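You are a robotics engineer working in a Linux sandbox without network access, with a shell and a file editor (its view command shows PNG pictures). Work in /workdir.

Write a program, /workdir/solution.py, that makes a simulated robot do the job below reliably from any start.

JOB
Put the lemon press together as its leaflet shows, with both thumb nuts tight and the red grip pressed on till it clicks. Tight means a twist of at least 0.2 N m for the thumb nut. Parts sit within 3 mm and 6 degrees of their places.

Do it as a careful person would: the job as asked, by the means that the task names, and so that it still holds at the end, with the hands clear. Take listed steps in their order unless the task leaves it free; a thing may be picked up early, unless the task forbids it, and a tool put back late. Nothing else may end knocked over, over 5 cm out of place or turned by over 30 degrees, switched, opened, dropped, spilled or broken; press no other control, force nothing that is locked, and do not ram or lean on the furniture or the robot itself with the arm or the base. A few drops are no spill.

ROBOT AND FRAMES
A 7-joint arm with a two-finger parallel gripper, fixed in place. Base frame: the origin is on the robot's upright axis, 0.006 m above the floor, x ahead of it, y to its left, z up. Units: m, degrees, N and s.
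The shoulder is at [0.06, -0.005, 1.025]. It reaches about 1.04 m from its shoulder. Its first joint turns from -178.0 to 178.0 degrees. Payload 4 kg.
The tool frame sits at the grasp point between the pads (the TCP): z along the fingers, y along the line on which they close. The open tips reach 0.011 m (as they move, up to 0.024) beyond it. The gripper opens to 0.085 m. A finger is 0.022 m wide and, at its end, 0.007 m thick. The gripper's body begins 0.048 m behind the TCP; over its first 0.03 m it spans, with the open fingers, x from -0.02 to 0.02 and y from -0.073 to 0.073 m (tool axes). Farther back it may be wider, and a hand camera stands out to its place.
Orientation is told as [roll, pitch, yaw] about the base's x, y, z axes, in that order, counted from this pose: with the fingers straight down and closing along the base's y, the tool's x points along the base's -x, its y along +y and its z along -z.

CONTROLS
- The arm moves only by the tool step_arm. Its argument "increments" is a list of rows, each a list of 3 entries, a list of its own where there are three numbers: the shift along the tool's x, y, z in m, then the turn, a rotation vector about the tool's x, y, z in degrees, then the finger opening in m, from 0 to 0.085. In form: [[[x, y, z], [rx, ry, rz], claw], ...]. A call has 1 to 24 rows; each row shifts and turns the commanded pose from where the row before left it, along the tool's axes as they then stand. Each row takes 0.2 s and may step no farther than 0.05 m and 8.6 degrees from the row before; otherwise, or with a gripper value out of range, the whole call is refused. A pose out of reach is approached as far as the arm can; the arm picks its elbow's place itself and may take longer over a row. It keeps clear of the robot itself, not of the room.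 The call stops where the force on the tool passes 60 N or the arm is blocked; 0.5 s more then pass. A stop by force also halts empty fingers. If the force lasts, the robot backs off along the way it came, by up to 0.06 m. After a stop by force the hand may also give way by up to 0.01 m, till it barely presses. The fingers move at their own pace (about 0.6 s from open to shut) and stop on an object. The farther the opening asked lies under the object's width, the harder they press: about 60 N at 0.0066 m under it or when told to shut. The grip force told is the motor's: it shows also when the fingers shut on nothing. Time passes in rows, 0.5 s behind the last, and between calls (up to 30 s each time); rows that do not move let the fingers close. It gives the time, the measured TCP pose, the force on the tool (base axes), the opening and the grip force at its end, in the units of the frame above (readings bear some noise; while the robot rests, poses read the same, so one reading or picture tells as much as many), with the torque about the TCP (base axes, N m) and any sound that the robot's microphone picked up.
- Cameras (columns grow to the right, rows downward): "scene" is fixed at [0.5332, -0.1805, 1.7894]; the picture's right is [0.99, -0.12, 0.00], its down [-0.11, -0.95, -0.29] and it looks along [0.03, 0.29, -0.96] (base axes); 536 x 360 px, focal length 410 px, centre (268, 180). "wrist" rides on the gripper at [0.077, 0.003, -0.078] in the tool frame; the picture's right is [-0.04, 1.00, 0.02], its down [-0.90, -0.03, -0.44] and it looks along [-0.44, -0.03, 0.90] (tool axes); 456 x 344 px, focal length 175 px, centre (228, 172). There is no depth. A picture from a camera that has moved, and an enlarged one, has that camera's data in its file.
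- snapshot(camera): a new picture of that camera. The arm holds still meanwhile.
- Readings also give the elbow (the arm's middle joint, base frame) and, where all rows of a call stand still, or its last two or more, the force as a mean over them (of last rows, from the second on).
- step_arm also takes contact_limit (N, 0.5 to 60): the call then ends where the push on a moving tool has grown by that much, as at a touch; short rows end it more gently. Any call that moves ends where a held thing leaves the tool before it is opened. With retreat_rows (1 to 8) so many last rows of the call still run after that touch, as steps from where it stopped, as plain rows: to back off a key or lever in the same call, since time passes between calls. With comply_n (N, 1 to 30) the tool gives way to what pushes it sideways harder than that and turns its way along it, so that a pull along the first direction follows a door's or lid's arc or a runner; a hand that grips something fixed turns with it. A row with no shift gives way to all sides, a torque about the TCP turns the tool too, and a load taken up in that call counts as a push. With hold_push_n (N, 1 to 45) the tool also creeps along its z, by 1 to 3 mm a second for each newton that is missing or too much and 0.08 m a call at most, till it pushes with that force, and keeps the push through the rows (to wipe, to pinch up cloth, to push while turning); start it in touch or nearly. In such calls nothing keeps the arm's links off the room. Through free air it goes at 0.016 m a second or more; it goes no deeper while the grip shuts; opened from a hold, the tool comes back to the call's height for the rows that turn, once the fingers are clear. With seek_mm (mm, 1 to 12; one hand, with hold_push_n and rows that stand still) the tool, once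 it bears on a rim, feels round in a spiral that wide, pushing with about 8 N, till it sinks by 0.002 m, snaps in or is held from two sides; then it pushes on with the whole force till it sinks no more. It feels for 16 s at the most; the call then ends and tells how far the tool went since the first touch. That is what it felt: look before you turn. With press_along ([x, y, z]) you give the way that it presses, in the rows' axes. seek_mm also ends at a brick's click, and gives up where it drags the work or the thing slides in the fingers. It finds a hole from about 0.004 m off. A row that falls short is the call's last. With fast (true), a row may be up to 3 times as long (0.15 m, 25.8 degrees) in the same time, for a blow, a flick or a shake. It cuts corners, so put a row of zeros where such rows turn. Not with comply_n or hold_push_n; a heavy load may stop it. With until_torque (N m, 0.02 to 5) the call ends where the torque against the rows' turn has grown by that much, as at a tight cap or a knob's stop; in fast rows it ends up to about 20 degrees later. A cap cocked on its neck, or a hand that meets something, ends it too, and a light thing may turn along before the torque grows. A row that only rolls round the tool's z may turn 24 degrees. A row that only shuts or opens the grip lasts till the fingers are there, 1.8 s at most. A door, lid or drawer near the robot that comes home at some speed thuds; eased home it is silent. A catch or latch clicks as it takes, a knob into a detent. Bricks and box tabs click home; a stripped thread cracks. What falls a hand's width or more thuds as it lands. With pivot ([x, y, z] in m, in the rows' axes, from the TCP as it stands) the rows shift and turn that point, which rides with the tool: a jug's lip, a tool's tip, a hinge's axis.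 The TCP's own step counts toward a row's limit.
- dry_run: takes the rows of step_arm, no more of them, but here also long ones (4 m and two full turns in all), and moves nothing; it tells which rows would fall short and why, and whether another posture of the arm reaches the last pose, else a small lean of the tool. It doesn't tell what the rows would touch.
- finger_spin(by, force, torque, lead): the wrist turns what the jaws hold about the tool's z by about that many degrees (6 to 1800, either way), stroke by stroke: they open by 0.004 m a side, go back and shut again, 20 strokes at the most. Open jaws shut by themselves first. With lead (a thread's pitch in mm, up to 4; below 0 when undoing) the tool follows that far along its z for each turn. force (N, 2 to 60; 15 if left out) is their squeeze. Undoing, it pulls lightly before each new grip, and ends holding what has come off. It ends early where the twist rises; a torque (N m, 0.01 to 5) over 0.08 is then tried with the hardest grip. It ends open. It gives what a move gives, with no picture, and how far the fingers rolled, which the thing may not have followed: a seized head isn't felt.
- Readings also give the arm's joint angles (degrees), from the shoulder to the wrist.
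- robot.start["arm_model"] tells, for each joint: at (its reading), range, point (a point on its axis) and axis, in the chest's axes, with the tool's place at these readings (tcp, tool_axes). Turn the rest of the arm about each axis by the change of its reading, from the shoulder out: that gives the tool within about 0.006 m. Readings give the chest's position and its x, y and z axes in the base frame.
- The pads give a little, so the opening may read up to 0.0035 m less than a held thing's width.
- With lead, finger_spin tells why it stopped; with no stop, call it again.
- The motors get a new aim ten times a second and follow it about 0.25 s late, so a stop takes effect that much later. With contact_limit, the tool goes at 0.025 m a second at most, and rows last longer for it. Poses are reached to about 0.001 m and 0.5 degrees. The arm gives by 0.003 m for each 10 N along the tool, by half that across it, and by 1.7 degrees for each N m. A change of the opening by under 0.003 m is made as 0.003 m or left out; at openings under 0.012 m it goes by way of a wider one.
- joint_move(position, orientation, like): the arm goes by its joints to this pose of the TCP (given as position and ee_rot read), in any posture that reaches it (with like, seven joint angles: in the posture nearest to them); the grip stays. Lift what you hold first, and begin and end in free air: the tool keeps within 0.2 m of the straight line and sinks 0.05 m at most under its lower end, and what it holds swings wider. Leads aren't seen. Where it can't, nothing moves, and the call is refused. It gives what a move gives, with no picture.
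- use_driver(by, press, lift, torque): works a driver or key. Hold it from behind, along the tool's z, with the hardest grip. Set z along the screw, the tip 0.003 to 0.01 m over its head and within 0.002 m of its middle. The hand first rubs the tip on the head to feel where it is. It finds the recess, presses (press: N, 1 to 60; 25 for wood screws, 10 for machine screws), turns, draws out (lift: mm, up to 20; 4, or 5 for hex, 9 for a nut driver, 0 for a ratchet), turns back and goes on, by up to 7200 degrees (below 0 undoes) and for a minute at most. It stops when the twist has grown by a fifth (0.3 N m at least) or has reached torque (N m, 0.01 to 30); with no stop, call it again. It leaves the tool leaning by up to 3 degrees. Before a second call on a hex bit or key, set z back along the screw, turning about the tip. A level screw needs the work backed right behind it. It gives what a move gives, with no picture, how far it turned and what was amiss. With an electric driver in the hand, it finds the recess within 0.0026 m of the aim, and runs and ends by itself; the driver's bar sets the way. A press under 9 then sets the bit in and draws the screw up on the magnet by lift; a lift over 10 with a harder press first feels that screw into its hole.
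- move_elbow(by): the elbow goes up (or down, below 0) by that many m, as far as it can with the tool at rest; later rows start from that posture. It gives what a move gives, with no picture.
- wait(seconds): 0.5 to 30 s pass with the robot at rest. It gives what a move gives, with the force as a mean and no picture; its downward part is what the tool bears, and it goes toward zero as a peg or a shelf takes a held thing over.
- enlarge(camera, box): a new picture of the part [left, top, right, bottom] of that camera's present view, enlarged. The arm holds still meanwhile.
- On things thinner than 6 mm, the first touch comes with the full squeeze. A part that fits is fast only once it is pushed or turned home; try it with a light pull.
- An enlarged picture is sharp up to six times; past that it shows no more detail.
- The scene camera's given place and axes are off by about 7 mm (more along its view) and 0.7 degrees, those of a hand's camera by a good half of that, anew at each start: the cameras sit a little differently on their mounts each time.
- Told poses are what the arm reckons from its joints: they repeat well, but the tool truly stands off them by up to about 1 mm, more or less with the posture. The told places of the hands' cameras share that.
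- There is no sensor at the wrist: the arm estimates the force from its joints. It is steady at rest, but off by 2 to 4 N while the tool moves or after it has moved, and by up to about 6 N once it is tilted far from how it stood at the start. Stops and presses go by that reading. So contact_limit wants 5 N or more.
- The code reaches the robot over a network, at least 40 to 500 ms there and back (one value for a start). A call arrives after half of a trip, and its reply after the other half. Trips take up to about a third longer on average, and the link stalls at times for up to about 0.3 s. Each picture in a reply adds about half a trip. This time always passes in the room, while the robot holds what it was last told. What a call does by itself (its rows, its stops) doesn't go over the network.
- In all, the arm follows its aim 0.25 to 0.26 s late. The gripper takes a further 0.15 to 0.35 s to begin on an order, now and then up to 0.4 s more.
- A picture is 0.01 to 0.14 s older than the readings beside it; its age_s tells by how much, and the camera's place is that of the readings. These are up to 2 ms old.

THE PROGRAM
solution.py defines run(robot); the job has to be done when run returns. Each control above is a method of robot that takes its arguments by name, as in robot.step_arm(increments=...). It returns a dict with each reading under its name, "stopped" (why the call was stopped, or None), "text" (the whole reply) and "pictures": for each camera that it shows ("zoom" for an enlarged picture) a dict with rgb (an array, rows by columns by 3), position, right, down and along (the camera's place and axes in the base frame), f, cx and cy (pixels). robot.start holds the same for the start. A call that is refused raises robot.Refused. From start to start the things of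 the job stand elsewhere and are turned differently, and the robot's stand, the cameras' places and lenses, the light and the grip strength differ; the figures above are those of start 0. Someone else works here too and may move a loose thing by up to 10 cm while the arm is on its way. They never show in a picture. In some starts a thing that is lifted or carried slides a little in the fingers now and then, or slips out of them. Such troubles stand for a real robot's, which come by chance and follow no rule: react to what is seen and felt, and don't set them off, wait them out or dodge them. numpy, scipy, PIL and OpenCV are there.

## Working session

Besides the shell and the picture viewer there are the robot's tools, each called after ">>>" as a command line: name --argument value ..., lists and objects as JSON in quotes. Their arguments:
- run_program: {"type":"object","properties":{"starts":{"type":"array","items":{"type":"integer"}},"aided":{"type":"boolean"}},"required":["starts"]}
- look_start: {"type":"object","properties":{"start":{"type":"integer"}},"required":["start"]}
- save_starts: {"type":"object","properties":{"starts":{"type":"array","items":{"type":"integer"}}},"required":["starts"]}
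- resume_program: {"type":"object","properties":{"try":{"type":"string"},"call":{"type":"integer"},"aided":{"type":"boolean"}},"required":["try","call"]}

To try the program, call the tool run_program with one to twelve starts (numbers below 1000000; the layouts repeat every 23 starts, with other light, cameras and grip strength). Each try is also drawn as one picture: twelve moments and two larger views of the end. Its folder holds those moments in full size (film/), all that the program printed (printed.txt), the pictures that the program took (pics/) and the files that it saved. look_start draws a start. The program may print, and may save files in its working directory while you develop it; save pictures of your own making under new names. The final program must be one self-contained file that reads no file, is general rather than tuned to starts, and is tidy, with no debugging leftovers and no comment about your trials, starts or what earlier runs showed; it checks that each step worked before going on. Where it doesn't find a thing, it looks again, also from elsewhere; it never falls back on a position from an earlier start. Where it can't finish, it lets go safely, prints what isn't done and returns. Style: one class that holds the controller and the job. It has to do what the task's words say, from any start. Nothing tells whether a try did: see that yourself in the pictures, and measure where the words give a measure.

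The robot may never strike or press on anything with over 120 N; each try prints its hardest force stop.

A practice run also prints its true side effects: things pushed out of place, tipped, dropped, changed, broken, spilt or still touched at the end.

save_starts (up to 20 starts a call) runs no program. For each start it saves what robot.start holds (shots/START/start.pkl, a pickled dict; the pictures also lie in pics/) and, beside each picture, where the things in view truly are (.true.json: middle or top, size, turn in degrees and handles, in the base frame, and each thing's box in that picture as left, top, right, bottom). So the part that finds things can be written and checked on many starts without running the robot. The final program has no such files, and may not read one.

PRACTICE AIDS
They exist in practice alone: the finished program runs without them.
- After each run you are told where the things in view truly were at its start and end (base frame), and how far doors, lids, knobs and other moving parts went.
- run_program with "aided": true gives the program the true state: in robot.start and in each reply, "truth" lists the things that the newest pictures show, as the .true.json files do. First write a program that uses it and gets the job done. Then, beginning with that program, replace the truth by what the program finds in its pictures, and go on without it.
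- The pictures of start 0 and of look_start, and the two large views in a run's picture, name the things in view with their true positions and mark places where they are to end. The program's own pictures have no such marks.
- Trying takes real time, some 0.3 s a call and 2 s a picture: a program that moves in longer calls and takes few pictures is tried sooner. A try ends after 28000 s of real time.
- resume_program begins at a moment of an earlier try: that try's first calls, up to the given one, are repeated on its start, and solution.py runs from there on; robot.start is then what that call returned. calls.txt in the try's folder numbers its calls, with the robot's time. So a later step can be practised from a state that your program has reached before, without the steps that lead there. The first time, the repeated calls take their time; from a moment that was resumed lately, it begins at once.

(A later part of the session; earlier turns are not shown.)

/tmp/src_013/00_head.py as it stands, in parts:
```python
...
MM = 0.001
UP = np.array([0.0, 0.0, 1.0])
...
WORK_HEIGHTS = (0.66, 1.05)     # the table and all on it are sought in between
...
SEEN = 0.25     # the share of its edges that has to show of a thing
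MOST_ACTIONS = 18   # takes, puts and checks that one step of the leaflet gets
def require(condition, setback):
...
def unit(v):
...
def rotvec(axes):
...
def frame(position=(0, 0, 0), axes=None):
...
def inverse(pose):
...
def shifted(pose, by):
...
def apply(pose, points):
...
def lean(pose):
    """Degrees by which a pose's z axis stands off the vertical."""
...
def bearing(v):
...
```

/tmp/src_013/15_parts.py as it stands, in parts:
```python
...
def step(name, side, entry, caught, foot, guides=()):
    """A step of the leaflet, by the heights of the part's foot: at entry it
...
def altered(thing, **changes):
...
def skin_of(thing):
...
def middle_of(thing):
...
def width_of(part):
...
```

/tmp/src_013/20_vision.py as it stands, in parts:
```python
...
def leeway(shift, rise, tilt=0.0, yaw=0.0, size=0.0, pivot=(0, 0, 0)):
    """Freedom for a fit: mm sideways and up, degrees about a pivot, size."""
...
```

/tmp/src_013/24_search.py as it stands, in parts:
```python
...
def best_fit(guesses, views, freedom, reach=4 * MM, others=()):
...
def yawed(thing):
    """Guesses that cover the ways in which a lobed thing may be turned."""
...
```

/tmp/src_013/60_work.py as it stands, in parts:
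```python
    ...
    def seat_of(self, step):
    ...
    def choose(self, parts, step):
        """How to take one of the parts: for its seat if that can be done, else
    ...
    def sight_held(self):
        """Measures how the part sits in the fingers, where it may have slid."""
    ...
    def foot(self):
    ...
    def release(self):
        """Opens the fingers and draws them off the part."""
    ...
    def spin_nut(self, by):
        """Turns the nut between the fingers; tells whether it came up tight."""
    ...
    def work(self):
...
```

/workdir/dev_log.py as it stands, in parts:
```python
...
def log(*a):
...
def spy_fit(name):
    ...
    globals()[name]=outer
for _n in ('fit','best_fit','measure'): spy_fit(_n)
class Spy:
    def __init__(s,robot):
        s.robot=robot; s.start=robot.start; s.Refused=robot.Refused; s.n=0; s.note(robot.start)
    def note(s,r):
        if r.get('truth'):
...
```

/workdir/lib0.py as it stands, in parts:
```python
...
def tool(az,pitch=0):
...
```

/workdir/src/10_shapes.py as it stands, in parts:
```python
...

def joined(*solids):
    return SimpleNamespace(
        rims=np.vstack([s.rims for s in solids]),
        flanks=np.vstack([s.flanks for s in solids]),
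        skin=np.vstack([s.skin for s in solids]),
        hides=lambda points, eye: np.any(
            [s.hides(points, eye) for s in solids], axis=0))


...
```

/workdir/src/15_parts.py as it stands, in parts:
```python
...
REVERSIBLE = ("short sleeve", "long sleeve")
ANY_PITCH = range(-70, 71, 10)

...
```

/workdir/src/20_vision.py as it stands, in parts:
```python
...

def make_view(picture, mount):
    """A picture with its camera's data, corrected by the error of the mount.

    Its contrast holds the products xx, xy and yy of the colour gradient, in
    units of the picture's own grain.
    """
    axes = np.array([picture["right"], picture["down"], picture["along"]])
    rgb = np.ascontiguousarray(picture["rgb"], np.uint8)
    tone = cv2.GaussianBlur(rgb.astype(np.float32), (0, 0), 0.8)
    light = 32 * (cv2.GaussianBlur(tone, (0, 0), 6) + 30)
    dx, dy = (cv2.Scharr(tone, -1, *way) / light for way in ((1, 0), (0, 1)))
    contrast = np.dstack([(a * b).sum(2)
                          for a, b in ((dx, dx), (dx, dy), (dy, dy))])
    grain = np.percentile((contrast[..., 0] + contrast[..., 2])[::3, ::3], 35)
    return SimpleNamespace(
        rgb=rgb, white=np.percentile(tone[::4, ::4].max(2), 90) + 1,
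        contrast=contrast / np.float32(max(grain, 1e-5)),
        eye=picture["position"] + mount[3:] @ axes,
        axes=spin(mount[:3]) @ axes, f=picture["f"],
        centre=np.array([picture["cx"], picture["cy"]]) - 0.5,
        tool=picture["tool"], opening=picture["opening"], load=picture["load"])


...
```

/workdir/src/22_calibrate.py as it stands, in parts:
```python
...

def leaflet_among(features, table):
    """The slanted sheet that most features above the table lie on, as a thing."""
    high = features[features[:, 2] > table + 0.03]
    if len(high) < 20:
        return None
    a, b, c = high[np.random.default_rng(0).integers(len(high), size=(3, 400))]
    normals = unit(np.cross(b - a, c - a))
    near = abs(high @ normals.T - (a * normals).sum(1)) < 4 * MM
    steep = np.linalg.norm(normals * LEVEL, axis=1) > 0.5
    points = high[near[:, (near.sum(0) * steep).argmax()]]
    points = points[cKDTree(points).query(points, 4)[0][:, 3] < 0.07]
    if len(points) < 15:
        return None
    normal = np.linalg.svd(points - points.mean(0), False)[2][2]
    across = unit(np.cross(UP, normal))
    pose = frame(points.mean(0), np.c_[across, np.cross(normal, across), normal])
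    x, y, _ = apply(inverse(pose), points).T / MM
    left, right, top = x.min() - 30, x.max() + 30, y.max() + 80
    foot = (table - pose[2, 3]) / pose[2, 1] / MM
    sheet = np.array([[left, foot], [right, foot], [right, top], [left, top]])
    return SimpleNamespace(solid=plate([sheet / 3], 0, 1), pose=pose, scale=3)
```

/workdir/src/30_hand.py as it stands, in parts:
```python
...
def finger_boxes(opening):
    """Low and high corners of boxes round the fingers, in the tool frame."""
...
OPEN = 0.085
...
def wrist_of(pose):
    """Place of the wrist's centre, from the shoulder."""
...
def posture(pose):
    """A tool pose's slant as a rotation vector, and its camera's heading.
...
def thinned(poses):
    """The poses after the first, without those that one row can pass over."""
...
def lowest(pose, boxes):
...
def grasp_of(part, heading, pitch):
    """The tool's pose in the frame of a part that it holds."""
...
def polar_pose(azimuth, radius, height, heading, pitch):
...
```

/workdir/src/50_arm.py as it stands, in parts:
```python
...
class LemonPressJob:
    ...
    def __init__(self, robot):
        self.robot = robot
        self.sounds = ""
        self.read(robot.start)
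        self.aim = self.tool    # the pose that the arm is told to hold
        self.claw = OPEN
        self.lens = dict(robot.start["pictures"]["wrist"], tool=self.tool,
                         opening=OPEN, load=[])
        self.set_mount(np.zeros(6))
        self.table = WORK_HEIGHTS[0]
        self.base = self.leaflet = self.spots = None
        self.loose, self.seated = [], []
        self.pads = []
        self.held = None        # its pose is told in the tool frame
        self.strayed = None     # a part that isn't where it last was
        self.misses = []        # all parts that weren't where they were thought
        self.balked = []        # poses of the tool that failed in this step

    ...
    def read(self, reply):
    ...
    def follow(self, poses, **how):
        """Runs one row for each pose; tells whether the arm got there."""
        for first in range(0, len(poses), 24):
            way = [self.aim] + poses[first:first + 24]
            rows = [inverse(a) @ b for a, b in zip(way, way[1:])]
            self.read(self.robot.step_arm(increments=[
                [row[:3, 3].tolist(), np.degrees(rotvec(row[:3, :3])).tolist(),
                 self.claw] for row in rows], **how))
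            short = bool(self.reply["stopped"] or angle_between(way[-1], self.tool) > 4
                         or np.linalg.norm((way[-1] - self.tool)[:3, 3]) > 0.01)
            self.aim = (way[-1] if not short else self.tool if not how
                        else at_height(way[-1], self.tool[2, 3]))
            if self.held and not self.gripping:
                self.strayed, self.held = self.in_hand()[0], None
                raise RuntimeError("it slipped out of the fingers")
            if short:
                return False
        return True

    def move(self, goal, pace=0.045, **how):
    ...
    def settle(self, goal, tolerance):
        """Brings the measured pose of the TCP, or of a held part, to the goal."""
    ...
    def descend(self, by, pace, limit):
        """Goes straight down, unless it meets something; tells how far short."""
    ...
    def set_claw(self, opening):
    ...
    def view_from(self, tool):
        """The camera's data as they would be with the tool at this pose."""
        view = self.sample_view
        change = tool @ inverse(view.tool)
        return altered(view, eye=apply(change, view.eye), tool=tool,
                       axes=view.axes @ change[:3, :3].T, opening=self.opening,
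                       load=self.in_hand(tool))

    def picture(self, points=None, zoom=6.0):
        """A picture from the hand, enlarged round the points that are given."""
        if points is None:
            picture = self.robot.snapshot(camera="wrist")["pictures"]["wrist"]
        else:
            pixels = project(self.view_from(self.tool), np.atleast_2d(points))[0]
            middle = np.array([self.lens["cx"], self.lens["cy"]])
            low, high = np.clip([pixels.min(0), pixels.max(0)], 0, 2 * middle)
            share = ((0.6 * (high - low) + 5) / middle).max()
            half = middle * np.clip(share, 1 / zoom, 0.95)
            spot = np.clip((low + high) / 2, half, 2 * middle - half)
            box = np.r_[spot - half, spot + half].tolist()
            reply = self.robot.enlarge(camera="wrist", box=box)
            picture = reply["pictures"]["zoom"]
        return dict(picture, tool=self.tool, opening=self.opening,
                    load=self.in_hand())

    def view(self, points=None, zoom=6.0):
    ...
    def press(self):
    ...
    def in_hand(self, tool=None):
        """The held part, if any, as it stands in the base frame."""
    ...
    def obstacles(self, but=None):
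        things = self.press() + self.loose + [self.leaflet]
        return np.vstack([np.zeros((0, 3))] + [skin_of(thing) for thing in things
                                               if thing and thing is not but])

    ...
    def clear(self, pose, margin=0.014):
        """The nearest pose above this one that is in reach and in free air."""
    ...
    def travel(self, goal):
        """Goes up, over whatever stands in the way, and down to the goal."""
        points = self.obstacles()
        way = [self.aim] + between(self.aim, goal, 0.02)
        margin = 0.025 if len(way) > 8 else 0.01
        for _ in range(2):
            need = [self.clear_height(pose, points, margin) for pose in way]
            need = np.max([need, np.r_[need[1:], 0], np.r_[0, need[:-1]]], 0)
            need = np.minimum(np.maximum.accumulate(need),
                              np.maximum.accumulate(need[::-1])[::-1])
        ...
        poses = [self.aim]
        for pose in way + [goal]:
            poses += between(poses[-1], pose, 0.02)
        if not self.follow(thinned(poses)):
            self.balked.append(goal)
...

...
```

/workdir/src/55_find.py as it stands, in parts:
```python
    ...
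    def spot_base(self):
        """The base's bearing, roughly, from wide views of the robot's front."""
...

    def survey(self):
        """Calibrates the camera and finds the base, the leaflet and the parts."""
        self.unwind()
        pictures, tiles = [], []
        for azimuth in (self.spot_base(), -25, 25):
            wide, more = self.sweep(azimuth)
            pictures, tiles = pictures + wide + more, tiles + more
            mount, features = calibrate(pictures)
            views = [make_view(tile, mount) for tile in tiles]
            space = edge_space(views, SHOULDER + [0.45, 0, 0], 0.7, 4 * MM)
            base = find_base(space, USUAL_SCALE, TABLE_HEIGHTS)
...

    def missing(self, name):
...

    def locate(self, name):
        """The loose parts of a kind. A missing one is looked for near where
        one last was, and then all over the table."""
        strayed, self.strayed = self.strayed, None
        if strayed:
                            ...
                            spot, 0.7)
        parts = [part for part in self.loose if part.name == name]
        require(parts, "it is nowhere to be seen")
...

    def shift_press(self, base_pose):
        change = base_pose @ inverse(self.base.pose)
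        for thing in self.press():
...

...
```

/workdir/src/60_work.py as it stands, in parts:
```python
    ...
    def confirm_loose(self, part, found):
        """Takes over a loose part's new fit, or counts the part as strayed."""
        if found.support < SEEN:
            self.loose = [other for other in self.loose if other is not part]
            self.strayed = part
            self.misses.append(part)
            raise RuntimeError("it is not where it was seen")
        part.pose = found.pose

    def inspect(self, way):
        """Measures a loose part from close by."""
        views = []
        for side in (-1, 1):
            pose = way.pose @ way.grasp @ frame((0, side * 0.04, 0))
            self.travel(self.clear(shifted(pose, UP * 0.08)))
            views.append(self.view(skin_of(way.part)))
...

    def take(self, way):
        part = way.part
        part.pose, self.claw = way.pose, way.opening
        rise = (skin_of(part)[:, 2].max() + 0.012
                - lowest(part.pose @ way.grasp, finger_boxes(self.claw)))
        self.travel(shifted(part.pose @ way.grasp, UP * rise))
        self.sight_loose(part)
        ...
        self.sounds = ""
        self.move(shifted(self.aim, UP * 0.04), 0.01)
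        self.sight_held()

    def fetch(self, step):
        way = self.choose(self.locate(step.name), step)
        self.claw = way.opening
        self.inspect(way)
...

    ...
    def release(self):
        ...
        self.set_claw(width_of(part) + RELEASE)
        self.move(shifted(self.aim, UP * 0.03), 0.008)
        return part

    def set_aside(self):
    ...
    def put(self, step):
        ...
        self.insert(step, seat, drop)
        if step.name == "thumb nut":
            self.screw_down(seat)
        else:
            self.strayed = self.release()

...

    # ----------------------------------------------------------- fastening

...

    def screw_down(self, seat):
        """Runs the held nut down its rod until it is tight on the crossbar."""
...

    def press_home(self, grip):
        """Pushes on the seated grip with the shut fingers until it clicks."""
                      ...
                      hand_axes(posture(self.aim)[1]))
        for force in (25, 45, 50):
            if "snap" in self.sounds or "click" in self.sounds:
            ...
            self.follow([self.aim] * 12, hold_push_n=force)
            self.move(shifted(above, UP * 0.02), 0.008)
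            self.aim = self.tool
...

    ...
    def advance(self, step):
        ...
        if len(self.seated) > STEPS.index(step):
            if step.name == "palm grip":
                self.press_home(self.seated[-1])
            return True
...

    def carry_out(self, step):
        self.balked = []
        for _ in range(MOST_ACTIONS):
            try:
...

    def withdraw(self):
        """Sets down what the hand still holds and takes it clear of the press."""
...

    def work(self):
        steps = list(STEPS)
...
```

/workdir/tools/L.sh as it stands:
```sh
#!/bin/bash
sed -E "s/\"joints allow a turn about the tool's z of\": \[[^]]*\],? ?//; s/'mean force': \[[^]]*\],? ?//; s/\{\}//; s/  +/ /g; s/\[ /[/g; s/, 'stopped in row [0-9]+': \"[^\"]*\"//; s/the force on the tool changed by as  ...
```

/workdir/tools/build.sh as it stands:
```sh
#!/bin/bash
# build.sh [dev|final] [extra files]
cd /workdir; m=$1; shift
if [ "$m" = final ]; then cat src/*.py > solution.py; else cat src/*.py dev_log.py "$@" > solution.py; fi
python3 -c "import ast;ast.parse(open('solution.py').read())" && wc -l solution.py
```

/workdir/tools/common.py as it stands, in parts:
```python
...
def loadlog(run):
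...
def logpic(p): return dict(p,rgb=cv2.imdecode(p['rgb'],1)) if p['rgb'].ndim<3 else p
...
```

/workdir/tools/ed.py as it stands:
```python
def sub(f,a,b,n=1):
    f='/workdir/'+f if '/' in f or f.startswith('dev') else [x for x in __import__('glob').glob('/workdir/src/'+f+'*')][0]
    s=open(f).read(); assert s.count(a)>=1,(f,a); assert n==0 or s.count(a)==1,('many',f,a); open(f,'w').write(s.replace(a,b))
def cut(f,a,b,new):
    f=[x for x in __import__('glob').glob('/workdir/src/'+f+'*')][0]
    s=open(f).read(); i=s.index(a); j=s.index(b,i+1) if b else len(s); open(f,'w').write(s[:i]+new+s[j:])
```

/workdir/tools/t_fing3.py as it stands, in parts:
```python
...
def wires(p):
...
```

```bash
cd /workdir && cp /tmp/src_013/*.py src/ && python3 - <<'E'
exec(open('tools/ed.py').read())
# ---- pads
sub('10','''def joined(*solids):''','''def wires(lines):
    """Lines, each by its two ends in mm, that show from the side of +x."""
    rims = np.array([np.r_[a + share * (b - a), unit(b - a), 1, 0, 0, 1, 0, 0, 1, 1]
                     for a, b in np.array(lines) * MM
                     for share in np.linspace(0.15, 0.85, 8)])
    return SimpleNamespace(rims=rims, flanks=np.zeros((0, 7)), skin=rims[:, :6],
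                           hides=lambda points, eye: np.zeros(len(points), bool))


def joined(*solids):''')
sub('22','''def leaflet_among(''','''def mount_by_pads(pictures, mount):
    """The mount's error, refined at close range by the open fingers' pads."""
    lines = np.array(
        [[(x, y, -26.3), (x, y, 7.85)]
         for x, y in ((-11, 42.5), (11, 42.5), (11, 43.95), (11, 49.05))]
        + [[(11, 43.5, z), (11, 49, z)] for z in (-26.3, 7.85)]
        + [[(-x, 42.5, z), (x, 42.5, z)] for x, z in ((11, -26.3), (6, 11))])
    pads = SimpleNamespace(solid=wires([*lines, *lines * [1, -1, 1]]), scale=1,
                           rough=0.15 * MM)
    # In the tool's own frame, with the hand's bulk out of the way.
    views = [altered(carried(make_view(picture, mount), frame()), tool=frame(-UP))
             for picture in pictures]
    eye, axes = views[0].eye, views[0].axes
    pads = best_fit([altered(pads, pose=frame(2 * MM * np.array(shift)))
                     for shift in itertools.product((-1, 0, 1), repeat=3)],
                    views, leeway(1, 2, 0.5, 0.1, pivot=eye + 0.4 * axes[2]))
    if pads.support < SEEN:
        return mount
    return mount + np.r_[axes @ rotvec(pads.pose[:3, :3]),
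                         axes @ (apply(inverse(pads.pose), eye) - eye)]


def leaflet_among(''')
sub('20','''def make_view(picture, mount):''','''def camera_pose(picture):
    return frame(picture["position"],
                 np.c_[picture["right"], picture["down"], picture["along"]])


def carried(view, tool):
    """A view's camera as it would stand with the tool at this pose."""
    change = tool @ inverse(view.tool)
    return altered(view, eye=apply(change, view.eye), tool=tool,
                   axes=view.axes @ change[:3, :3].T)


def make_view(picture, mount):''')
sub('20','''    axes = np.array([picture["right"], picture["down"], picture["along"]])
''','''    axes = camera_pose(picture)[:3, :3].T
''')
cut('50','''        view = self.sample_view''','''    def picture(''','''        return altered(carried(self.sample_view, tool), opening=self.opening,
                       load=self.in_hand(tool))

''')
sub('50','''        return dict(picture, tool=self.tool, opening''','''        self.tool = (camera_pose(picture) @ inverse(camera_pose(self.lens))
                     @ self.lens["tool"])
        return dict(picture, tool=self.tool, opening''')
sub('55','''    def survey(self):''','''    def pad_pictures(self):
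        return [self.picture(apply(self.tool, [0, side * 0.046, -0.01]), 2.6)
                for side in (-1, 1)]

    def survey(self):''')
sub('55','''        pictures, tiles = [], []
        for azimuth in (self.spot_base(), -25, 25):
''','''        pictures, tiles, pads = [], [], self.pad_pictures()
        for azimuth in (self.spot_base(), -25, 25):
            pads += self.pad_pictures()
''')
sub('55','''            views = [make_view(tile, mount) for tile in tiles]
            space''','''            mount = mount_by_pads(pads + self.pad_pictures(), mount)
            views = [make_view(tile, mount) for tile in tiles]
            space''')
# ---- travel, obstacles
sub('50','''        things = self.press() + self.loose + [self.leaflet]''','''        things = self.press() + self.loose + [self.leaflet, self.strayed]''')
sub('50','''        if not self.follow(thinned(poses)):''','''        if not self.follow(thinned(poses) + [goal] * STILL_ROWS):''')
sub('00','''MOST_ACTIONS''','''STILL_ROWS = 2  # let the arm come to rest after a fast move
MOST_ACTIONS''')
sub('50','''        self.sounds = ""
        self.read''','''        self.sounds = ""
        self.knocks = 0
        self.read''')
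sub('50','''            if short:
                return False
''','''            if "passed its limit" in (self.reply["stopped"] or ""):
                self.knocks += 1
                if self.knocks > 1:
                    raise TimeoutError("the hand keeps meeting something unseen")
            if short:
                return False
''')
# ---- take / release
sub('60','''        rise = (skin_of(part)[:, 2].max() + 0.012
                - lowest(part.pose @ way.grasp, finger_boxes(self.claw)))
''','''        rise = self.depth_round(part, part.pose @ way.grasp) + 0.012
''')
sub('60','''    def take(self, way):''','''    def depth_round(self, part, tool):
        """How far the fingers reach down past the top of a part."""
        return skin_of(part)[:, 2].max() - lowest(tool, finger_boxes(self.claw))

    def take(self, way):''')
sub('60','''        self.move(shifted(self.aim, UP * 0.04), 0.01)
        self.sight_held()
''','''        self.lift()
        self.sight_held()

    def lift(self):
        """Draws the held part up off its pegs, unless it sticks."""
        start, force = self.aim, self.reply["contact_force"][2]
        for height in (0.012, 0.04):
            self.move(shifted(start, UP * height), 0.01)
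            if force - self.reply["contact_force"][2] > 10:
                self.move(start, 3 * MM)
                self.strayed = self.release()
                raise RuntimeError("it is stuck")
''')
sub('60','''        self.move(shifted(self.aim, UP * 0.03), 0.008)
        return part
''','''        self.draw_off(part)
        return part

    def draw_off(self, part):
        rise = self.depth_round(part, self.tool) + 0.012
        self.move(shifted(self.aim, UP * rise), 0.008)
''')
sub('60','''            self.screw_down(seat)
        else:''','''            self.start_nut()
        else:''')
cut('60','''        if found.support < SEEN:
            self.locate(part.name)''','''    # ----------------------------------------------------------- fastening''','''        if found.support < SEEN:
            self.search(part.name)
            self.strayed = part if self.missing(part.name) else None
            raise RuntimeError("it does not show in its seat")
        self.strayed = None
        off = middle_of(found) - middle_of(home)
        spare = step.caught - step.foot if step.name in FASTENED else 0
        if np.hypot(*off[:2]) > 5 * MM or off[2] > spare + 3 * MM or lean(found.pose) > 6:
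            self.loose.append(found)
            raise RuntimeError("it does not sit right")
        self.seated.append(found)

''')
sub('15','''ANY_PITCH =''','''FASTENED = ("thumb nut", "palm grip")
ANY_PITCH =''')
cut('60','''    def screw_down(''','''    def press_home''','''    def start_nut(self):
        """Turns the held nut onto the first thread of its rod and lets it go."""
        self.strayed, self.held = self.in_hand()[0], None
        self.spin_nut(360)
        self.draw_off(self.strayed)

    def screw_down(self, nut, seat):
        """Runs a started nut down its rod until it has twice come up tight."""
        def grasp():
            return frame(nut.pose[:3, 3]) @ grasp_of(nut, posture(self.aim)[1], 0)

        self.claw = opening = width_of(nut) + 0.012
        self.travel(shifted(grasp(), UP * 0.025))
        require(self.descend(0.025, 4 * MM, 7) < 3 * MM,
                "the fingers did not get round it")
        tight = 0
        for _ in range(10):
            found = best_fit(yawed(nut), [self.view(skin_of(nut))],
                             leeway(1, 2, 0, 8), 5 * MM)
            if found.support < SEEN:
                self.strayed = self.seated.pop()
                raise RuntimeError("it does not show on its rod")
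            nut.pose = found.pose
            if tight == 2:
                self.draw_off(nut)
                return
            self.settle(grasp(), 0.7 * MM)
            cocked = tight and nut.pose[2, 3] > seat[2, 3] + 4.5 * MM
            height = self.tool[2, 3]
            firm = self.spin_nut(-360 if cocked else 30 if tight else 1800)
            tight = tight + 1 if firm and not cocked else 0
            nut.pose = shifted(nut.pose, UP * (self.tool[2, 3] - height))
            self.set_claw(opening)
        raise TimeoutError("a thumb nut does not come tight")

''')
sub('60','''            if step.name == "palm grip":
''','''            if step.name == "thumb nut":
                self.screw_down(self.seated[-1], self.seat_of(step))
            if step.name == "palm grip":
''')
sub('60','''        way = self.choose(self.locate(step.name), step)
''','''        self.search(step.name)
        parts = [part for part in self.loose if part.name == step.name]
        require(parts, "it is nowhere to be seen")
        way = self.choose(parts, step)
''')
cut('55','''    def locate(''','''        strayed, self.strayed''','''    def search(self, name):
        """Looks for a missing part near where it last was, then everywhere."""
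''')
cut('55','''        parts = [part for part in self.loose if part.name == name]''','''
    def shift_press''','')
cut('60','''    def withdraw(''','''    def work(''','''    def let_down(self):
        """Lowers the held part onto whatever is under it, and lets it go."""
        self.descend(self.foot() - self.table + 0.01, 4 * MM, 7)
        self.strayed = self.release()

    def retreat(self):
        self.rise()
        self.claw = OPEN
        self.travel(self.clear(polar_pose(
            bearing(wrist_of(self.aim)), 0.4, WORK_HEIGHTS[1] + 0.1, 0, 0)))

    def withdraw(self):
        """Sets down what the hand still holds and takes it clear of the press."""
        for action in (self.set_aside, self.let_down, self.retreat):
            if bool(self.held) != (action == self.retreat):
                with contextlib.suppress(RuntimeError, TimeoutError,
                                         self.robot.Refused):
                    action()

''')
sub('dev_log.py','''for _n in ('fit','best_fit','measure'): spy_fit(_n)
''','''for _n in ('fit','best_fit','measure'): spy_fit(_n)
_mbp=mount_by_pads
def mount_by_pads(p,m):
    n=_mbp(p,m); log('  mount',(m/MM).round(1),'pads add',((n-m)/MM).round(1)); return n
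''')
E
cat > /tmp/z.py <<'E'
exec(open('/workdir/tools/common.py').read())
import time
for run in ['014_7','014_25','014_29']:
    L=loadlog(run); X=inverse(camera_pose(L[0]))@L[0]['tool']
    P=[dict(logpic(p),load=[],tool=camera_pose(p)@X) for p in L if p['f']>2.3*L[0]['f']]
    m={'014_7':[7.2,-10.8,-2.5,3.3,0,1.2],'014_25':[-0.4,1.4,5.8,-2.3,2.3,-0.6],'014_29':[-1.2,1.5,-1.3,2.1,0.8,1.8]}[run]
    for d,Q in (([0]*6,P[:6]),([-10.5,-1.5,0,-.7,4.4,1.1],P[6:]),([5,7,0,3,-2,3],P[2:8])):
        t=time.time(); print(run,(mount_by_pads(Q,np.add(m,d)*MM)/MM).round(1),round(time.time()-t,1))
E
timeout 300 python3 /tmp/z.py; tools/L.sh runs/013_start8 | tail -52 | cut -c1-200 | grep -v 'best_fit\|inspect\|sight' | tail -24
```

```text
014_7 [ 12.6 -10.2  -2.4   3.3  -0.6   1.5] 0.6
014_7 [ 12.3 -10.   -2.4   3.3  -0.6   1.5] 0.6
014_7 [11.  -8.3 -3.6  3.6 -0.4  1.4] 0.6
014_25 [ 0.6  0.   4.4 -2.4  2.  -0.6] 0.6
014_25 [ 0.6 -0.6  5.1 -2.5  2.  -0.5] 0.6
014_25 [-1.4  2.   2.7 -2.1  2.2 -0.6] 0.6
014_29 [ 1.5 -1.6 -2.9  2.1  0.2  0.7] 0.6
014_29 [ 1.7  0.6 -2.8  2.3  0.1  0.7] 0.6
014_29 [ 0.2  1.1 -4.1  2.4  0.3  0.6] 0.6
 foot 200.014 of 199.0
#623 t1143 set_claw<release n1 [547. 294.7 971. ] e[0.1 -0.6 -0.3] 0.2 F[-1 0 2] o46.4 g0 
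#624 t1144 release<put n4 [547. 294.7 1001.3] e[0.1 -0.6 0. ] 0.2 F[-1 0 -1] o46.4 g0 
#625 t1145 travel<check_seat n2 [600.4 295.1 1000.4] e[-0.6 -0.3 -0.9] 0.4 F[-1 2 -2] o46.4 g0 
#627 t1147 travel<check_seat n3 [526.3 244.5 1001.8] e[0. -0.8 0.5] 0.2 F[-2 0 0] o46.4 g0 
 check_seat.measure palm grip p262 d=[0.1 1.1 1.2] r=[-0. 0. 0.] lean 0 sup 0.77 weak 0.71 ev 82 vs truth [-0.6 0.2 -0.3] tilt 0
 check_seat.measure palm grip p262 d=[0.1 0.2 0.2] r=[-0.2 -0.1 0. ] lean 0 sup 0.77 weak 0.71 ev 82 vs truth [-0.6 0.2 -0.3] tilt 0
#629 t1148 travel<press_home n3 [545.9 296.9 1007.1] e[0.5 -0.3 -0.8] 0.2 F[0 0 0] o46.4 g0 
#630 t1150 set_claw<press_home n1 [545.2 297.5 1007.9] e[-0.4 0.5 0.4] 0.2 F[-1 0 0] o0.0 g24 
#631 t1150 settle<press_home n1 [545.2 297.5 1007.9] e[-0.2 0.3 -0. ] 0.1 F[-1 0 0] o0.0 g24 
#632 t1154 descend<press_home n13 [545.5 297.7 995.9] e[0.1 0.5 6. ] 0.1 F[-2 1 2] o0.0 g21 {'stopped': "stopped in row 12: touch"}
#633 t1155 descend<press_home n5 [545.5 297.8 995.9] e[0.1 0.6 6. ] 0.1 F[-2 0 2] o0.0 g21 {'stopped': "stopped in row 5: touch"}
#634 t1158 press_home<advance n12 [545.9 297.9 995.5] e[0.5 0.7 -0.4] 0.8 F[-6 -2 26] o0.0 g21 
#635 t1160 press_home<advance n5 [545.4 297. 1011. ] e[0. -0.2 -16.9] 0.2 F[0 0 -3] o0.0 g23 
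#636 t1161 travel<press_home n1 [545.6 297.7 1007.4] e[0.2 0.5 -0.5] 0.1 F[0 0 -1] o0.0 g24 
#637 t1162 set_claw<press_home n1 [545.5 297.6 1008.1] e[0. 0.2 0.4] 0.2 F[0 0 -1] o0.0 g24 
#638 t1162 settle<press_home n1 [545.5 297.6 1008. ] e[0.1 0.4 0.1] 0.1 F[0 0 -1] o0.0 g24 
#639 t1166 descend<press_home n13 [545.6 297.4 995.7] e[0.2 0.2 5.8] 0.1 F[-1 2 1] o0.0 g21 {'stopped': "stopped in row 12: touch"}
#640 t1167 descend<press_home n4 [545.6 297.5 995.7] e[0.2 0.3 5.7] 0.1 F[-1 2 1] o0.0 g21 {'stopped': "stopped in row 4: touch"}
#641 t1170 press_home<advance n12 [546. 297.8 994.2] e[0.6 0.6 -1.5] 1.4 F[-7 -3 45] o0.0 g21 {'heard': 'snap'}
#642 t1172 press_home<advance n5 [544.9 297.4 994.6] e[-0.5 0.2 -33.3] 0.3 F[1 2 1] o0.0 g24 
#643 t1173 rise<withdraw n2 [545.3 297.2 1027.6] e[0.4 -0.2 0.7] 0.1 F[-1 -1 0] o0.0 g24 
#644 t1176 travel<withdraw n12 [398.8 207.3 1150.2] e[-0.3 0.1 0.2] 0.3 F[-1 0 2] o85.2 g0 
real 1839.556 cpu 60.406
```

```bash
cd /workdir && python3 - <<'E'
exec(open('tools/ed.py').read())
sub('22','leeway(1, 2, 0.5, 0.1, pivot','leeway(0, 2, 0.5, pivot')
sub('60','for force in (25, 45, 50)','for force in (25, 45, 45)')
sub('60','self.move(shifted(above, UP * 0.02), 0.008)','self.move(shifted(above, UP * 0.04), 0.008)')
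E
timeout 300 python3 /tmp/z.py && tools/build.sh dev
cat > tools/S.sh <<'E'
#!/bin/bash
# S.sh run : setbacks, retries, per start
for d in /workdir/runs/$1_*; do echo "$(basename $d) $(grep mount $d/log.txt | sed 's/.*add//' | tr -s ' ') $(tail -1 $d/log.txt)"; done
E
chmod +x tools/S.sh
```

```text
014_7 [ 14.3 -10.3  -2.8   3.3  -0.8   1.5] 0.6
014_7 [  9.7 -10.4  -2.5   3.3  -0.4   1.4] 0.6
014_7 [11.4 -3.9 -2.5  4.  -0.4  1.4] 0.6
014_25 [ 0.2  1.5  5.9 -2.3  2.1 -0.6] 0.6
014_25 [ 2.3 -5.1  4.4 -2.9  1.9 -0.4] 0.6
014_25 [-2.3  0.9  2.1 -2.2  2.3 -0.7] 0.6
014_29 [ 1.6 -3.8 -4.4  1.9  0.2  0.7] 0.6
014_29 [ 4.  -3.4 -3.9  1.9 -0.1  0.8] 0.6
014_29 [ 0.2  3.2 -4.1  2.7  0.3  0.6] 0.6
2070 solution.py
```

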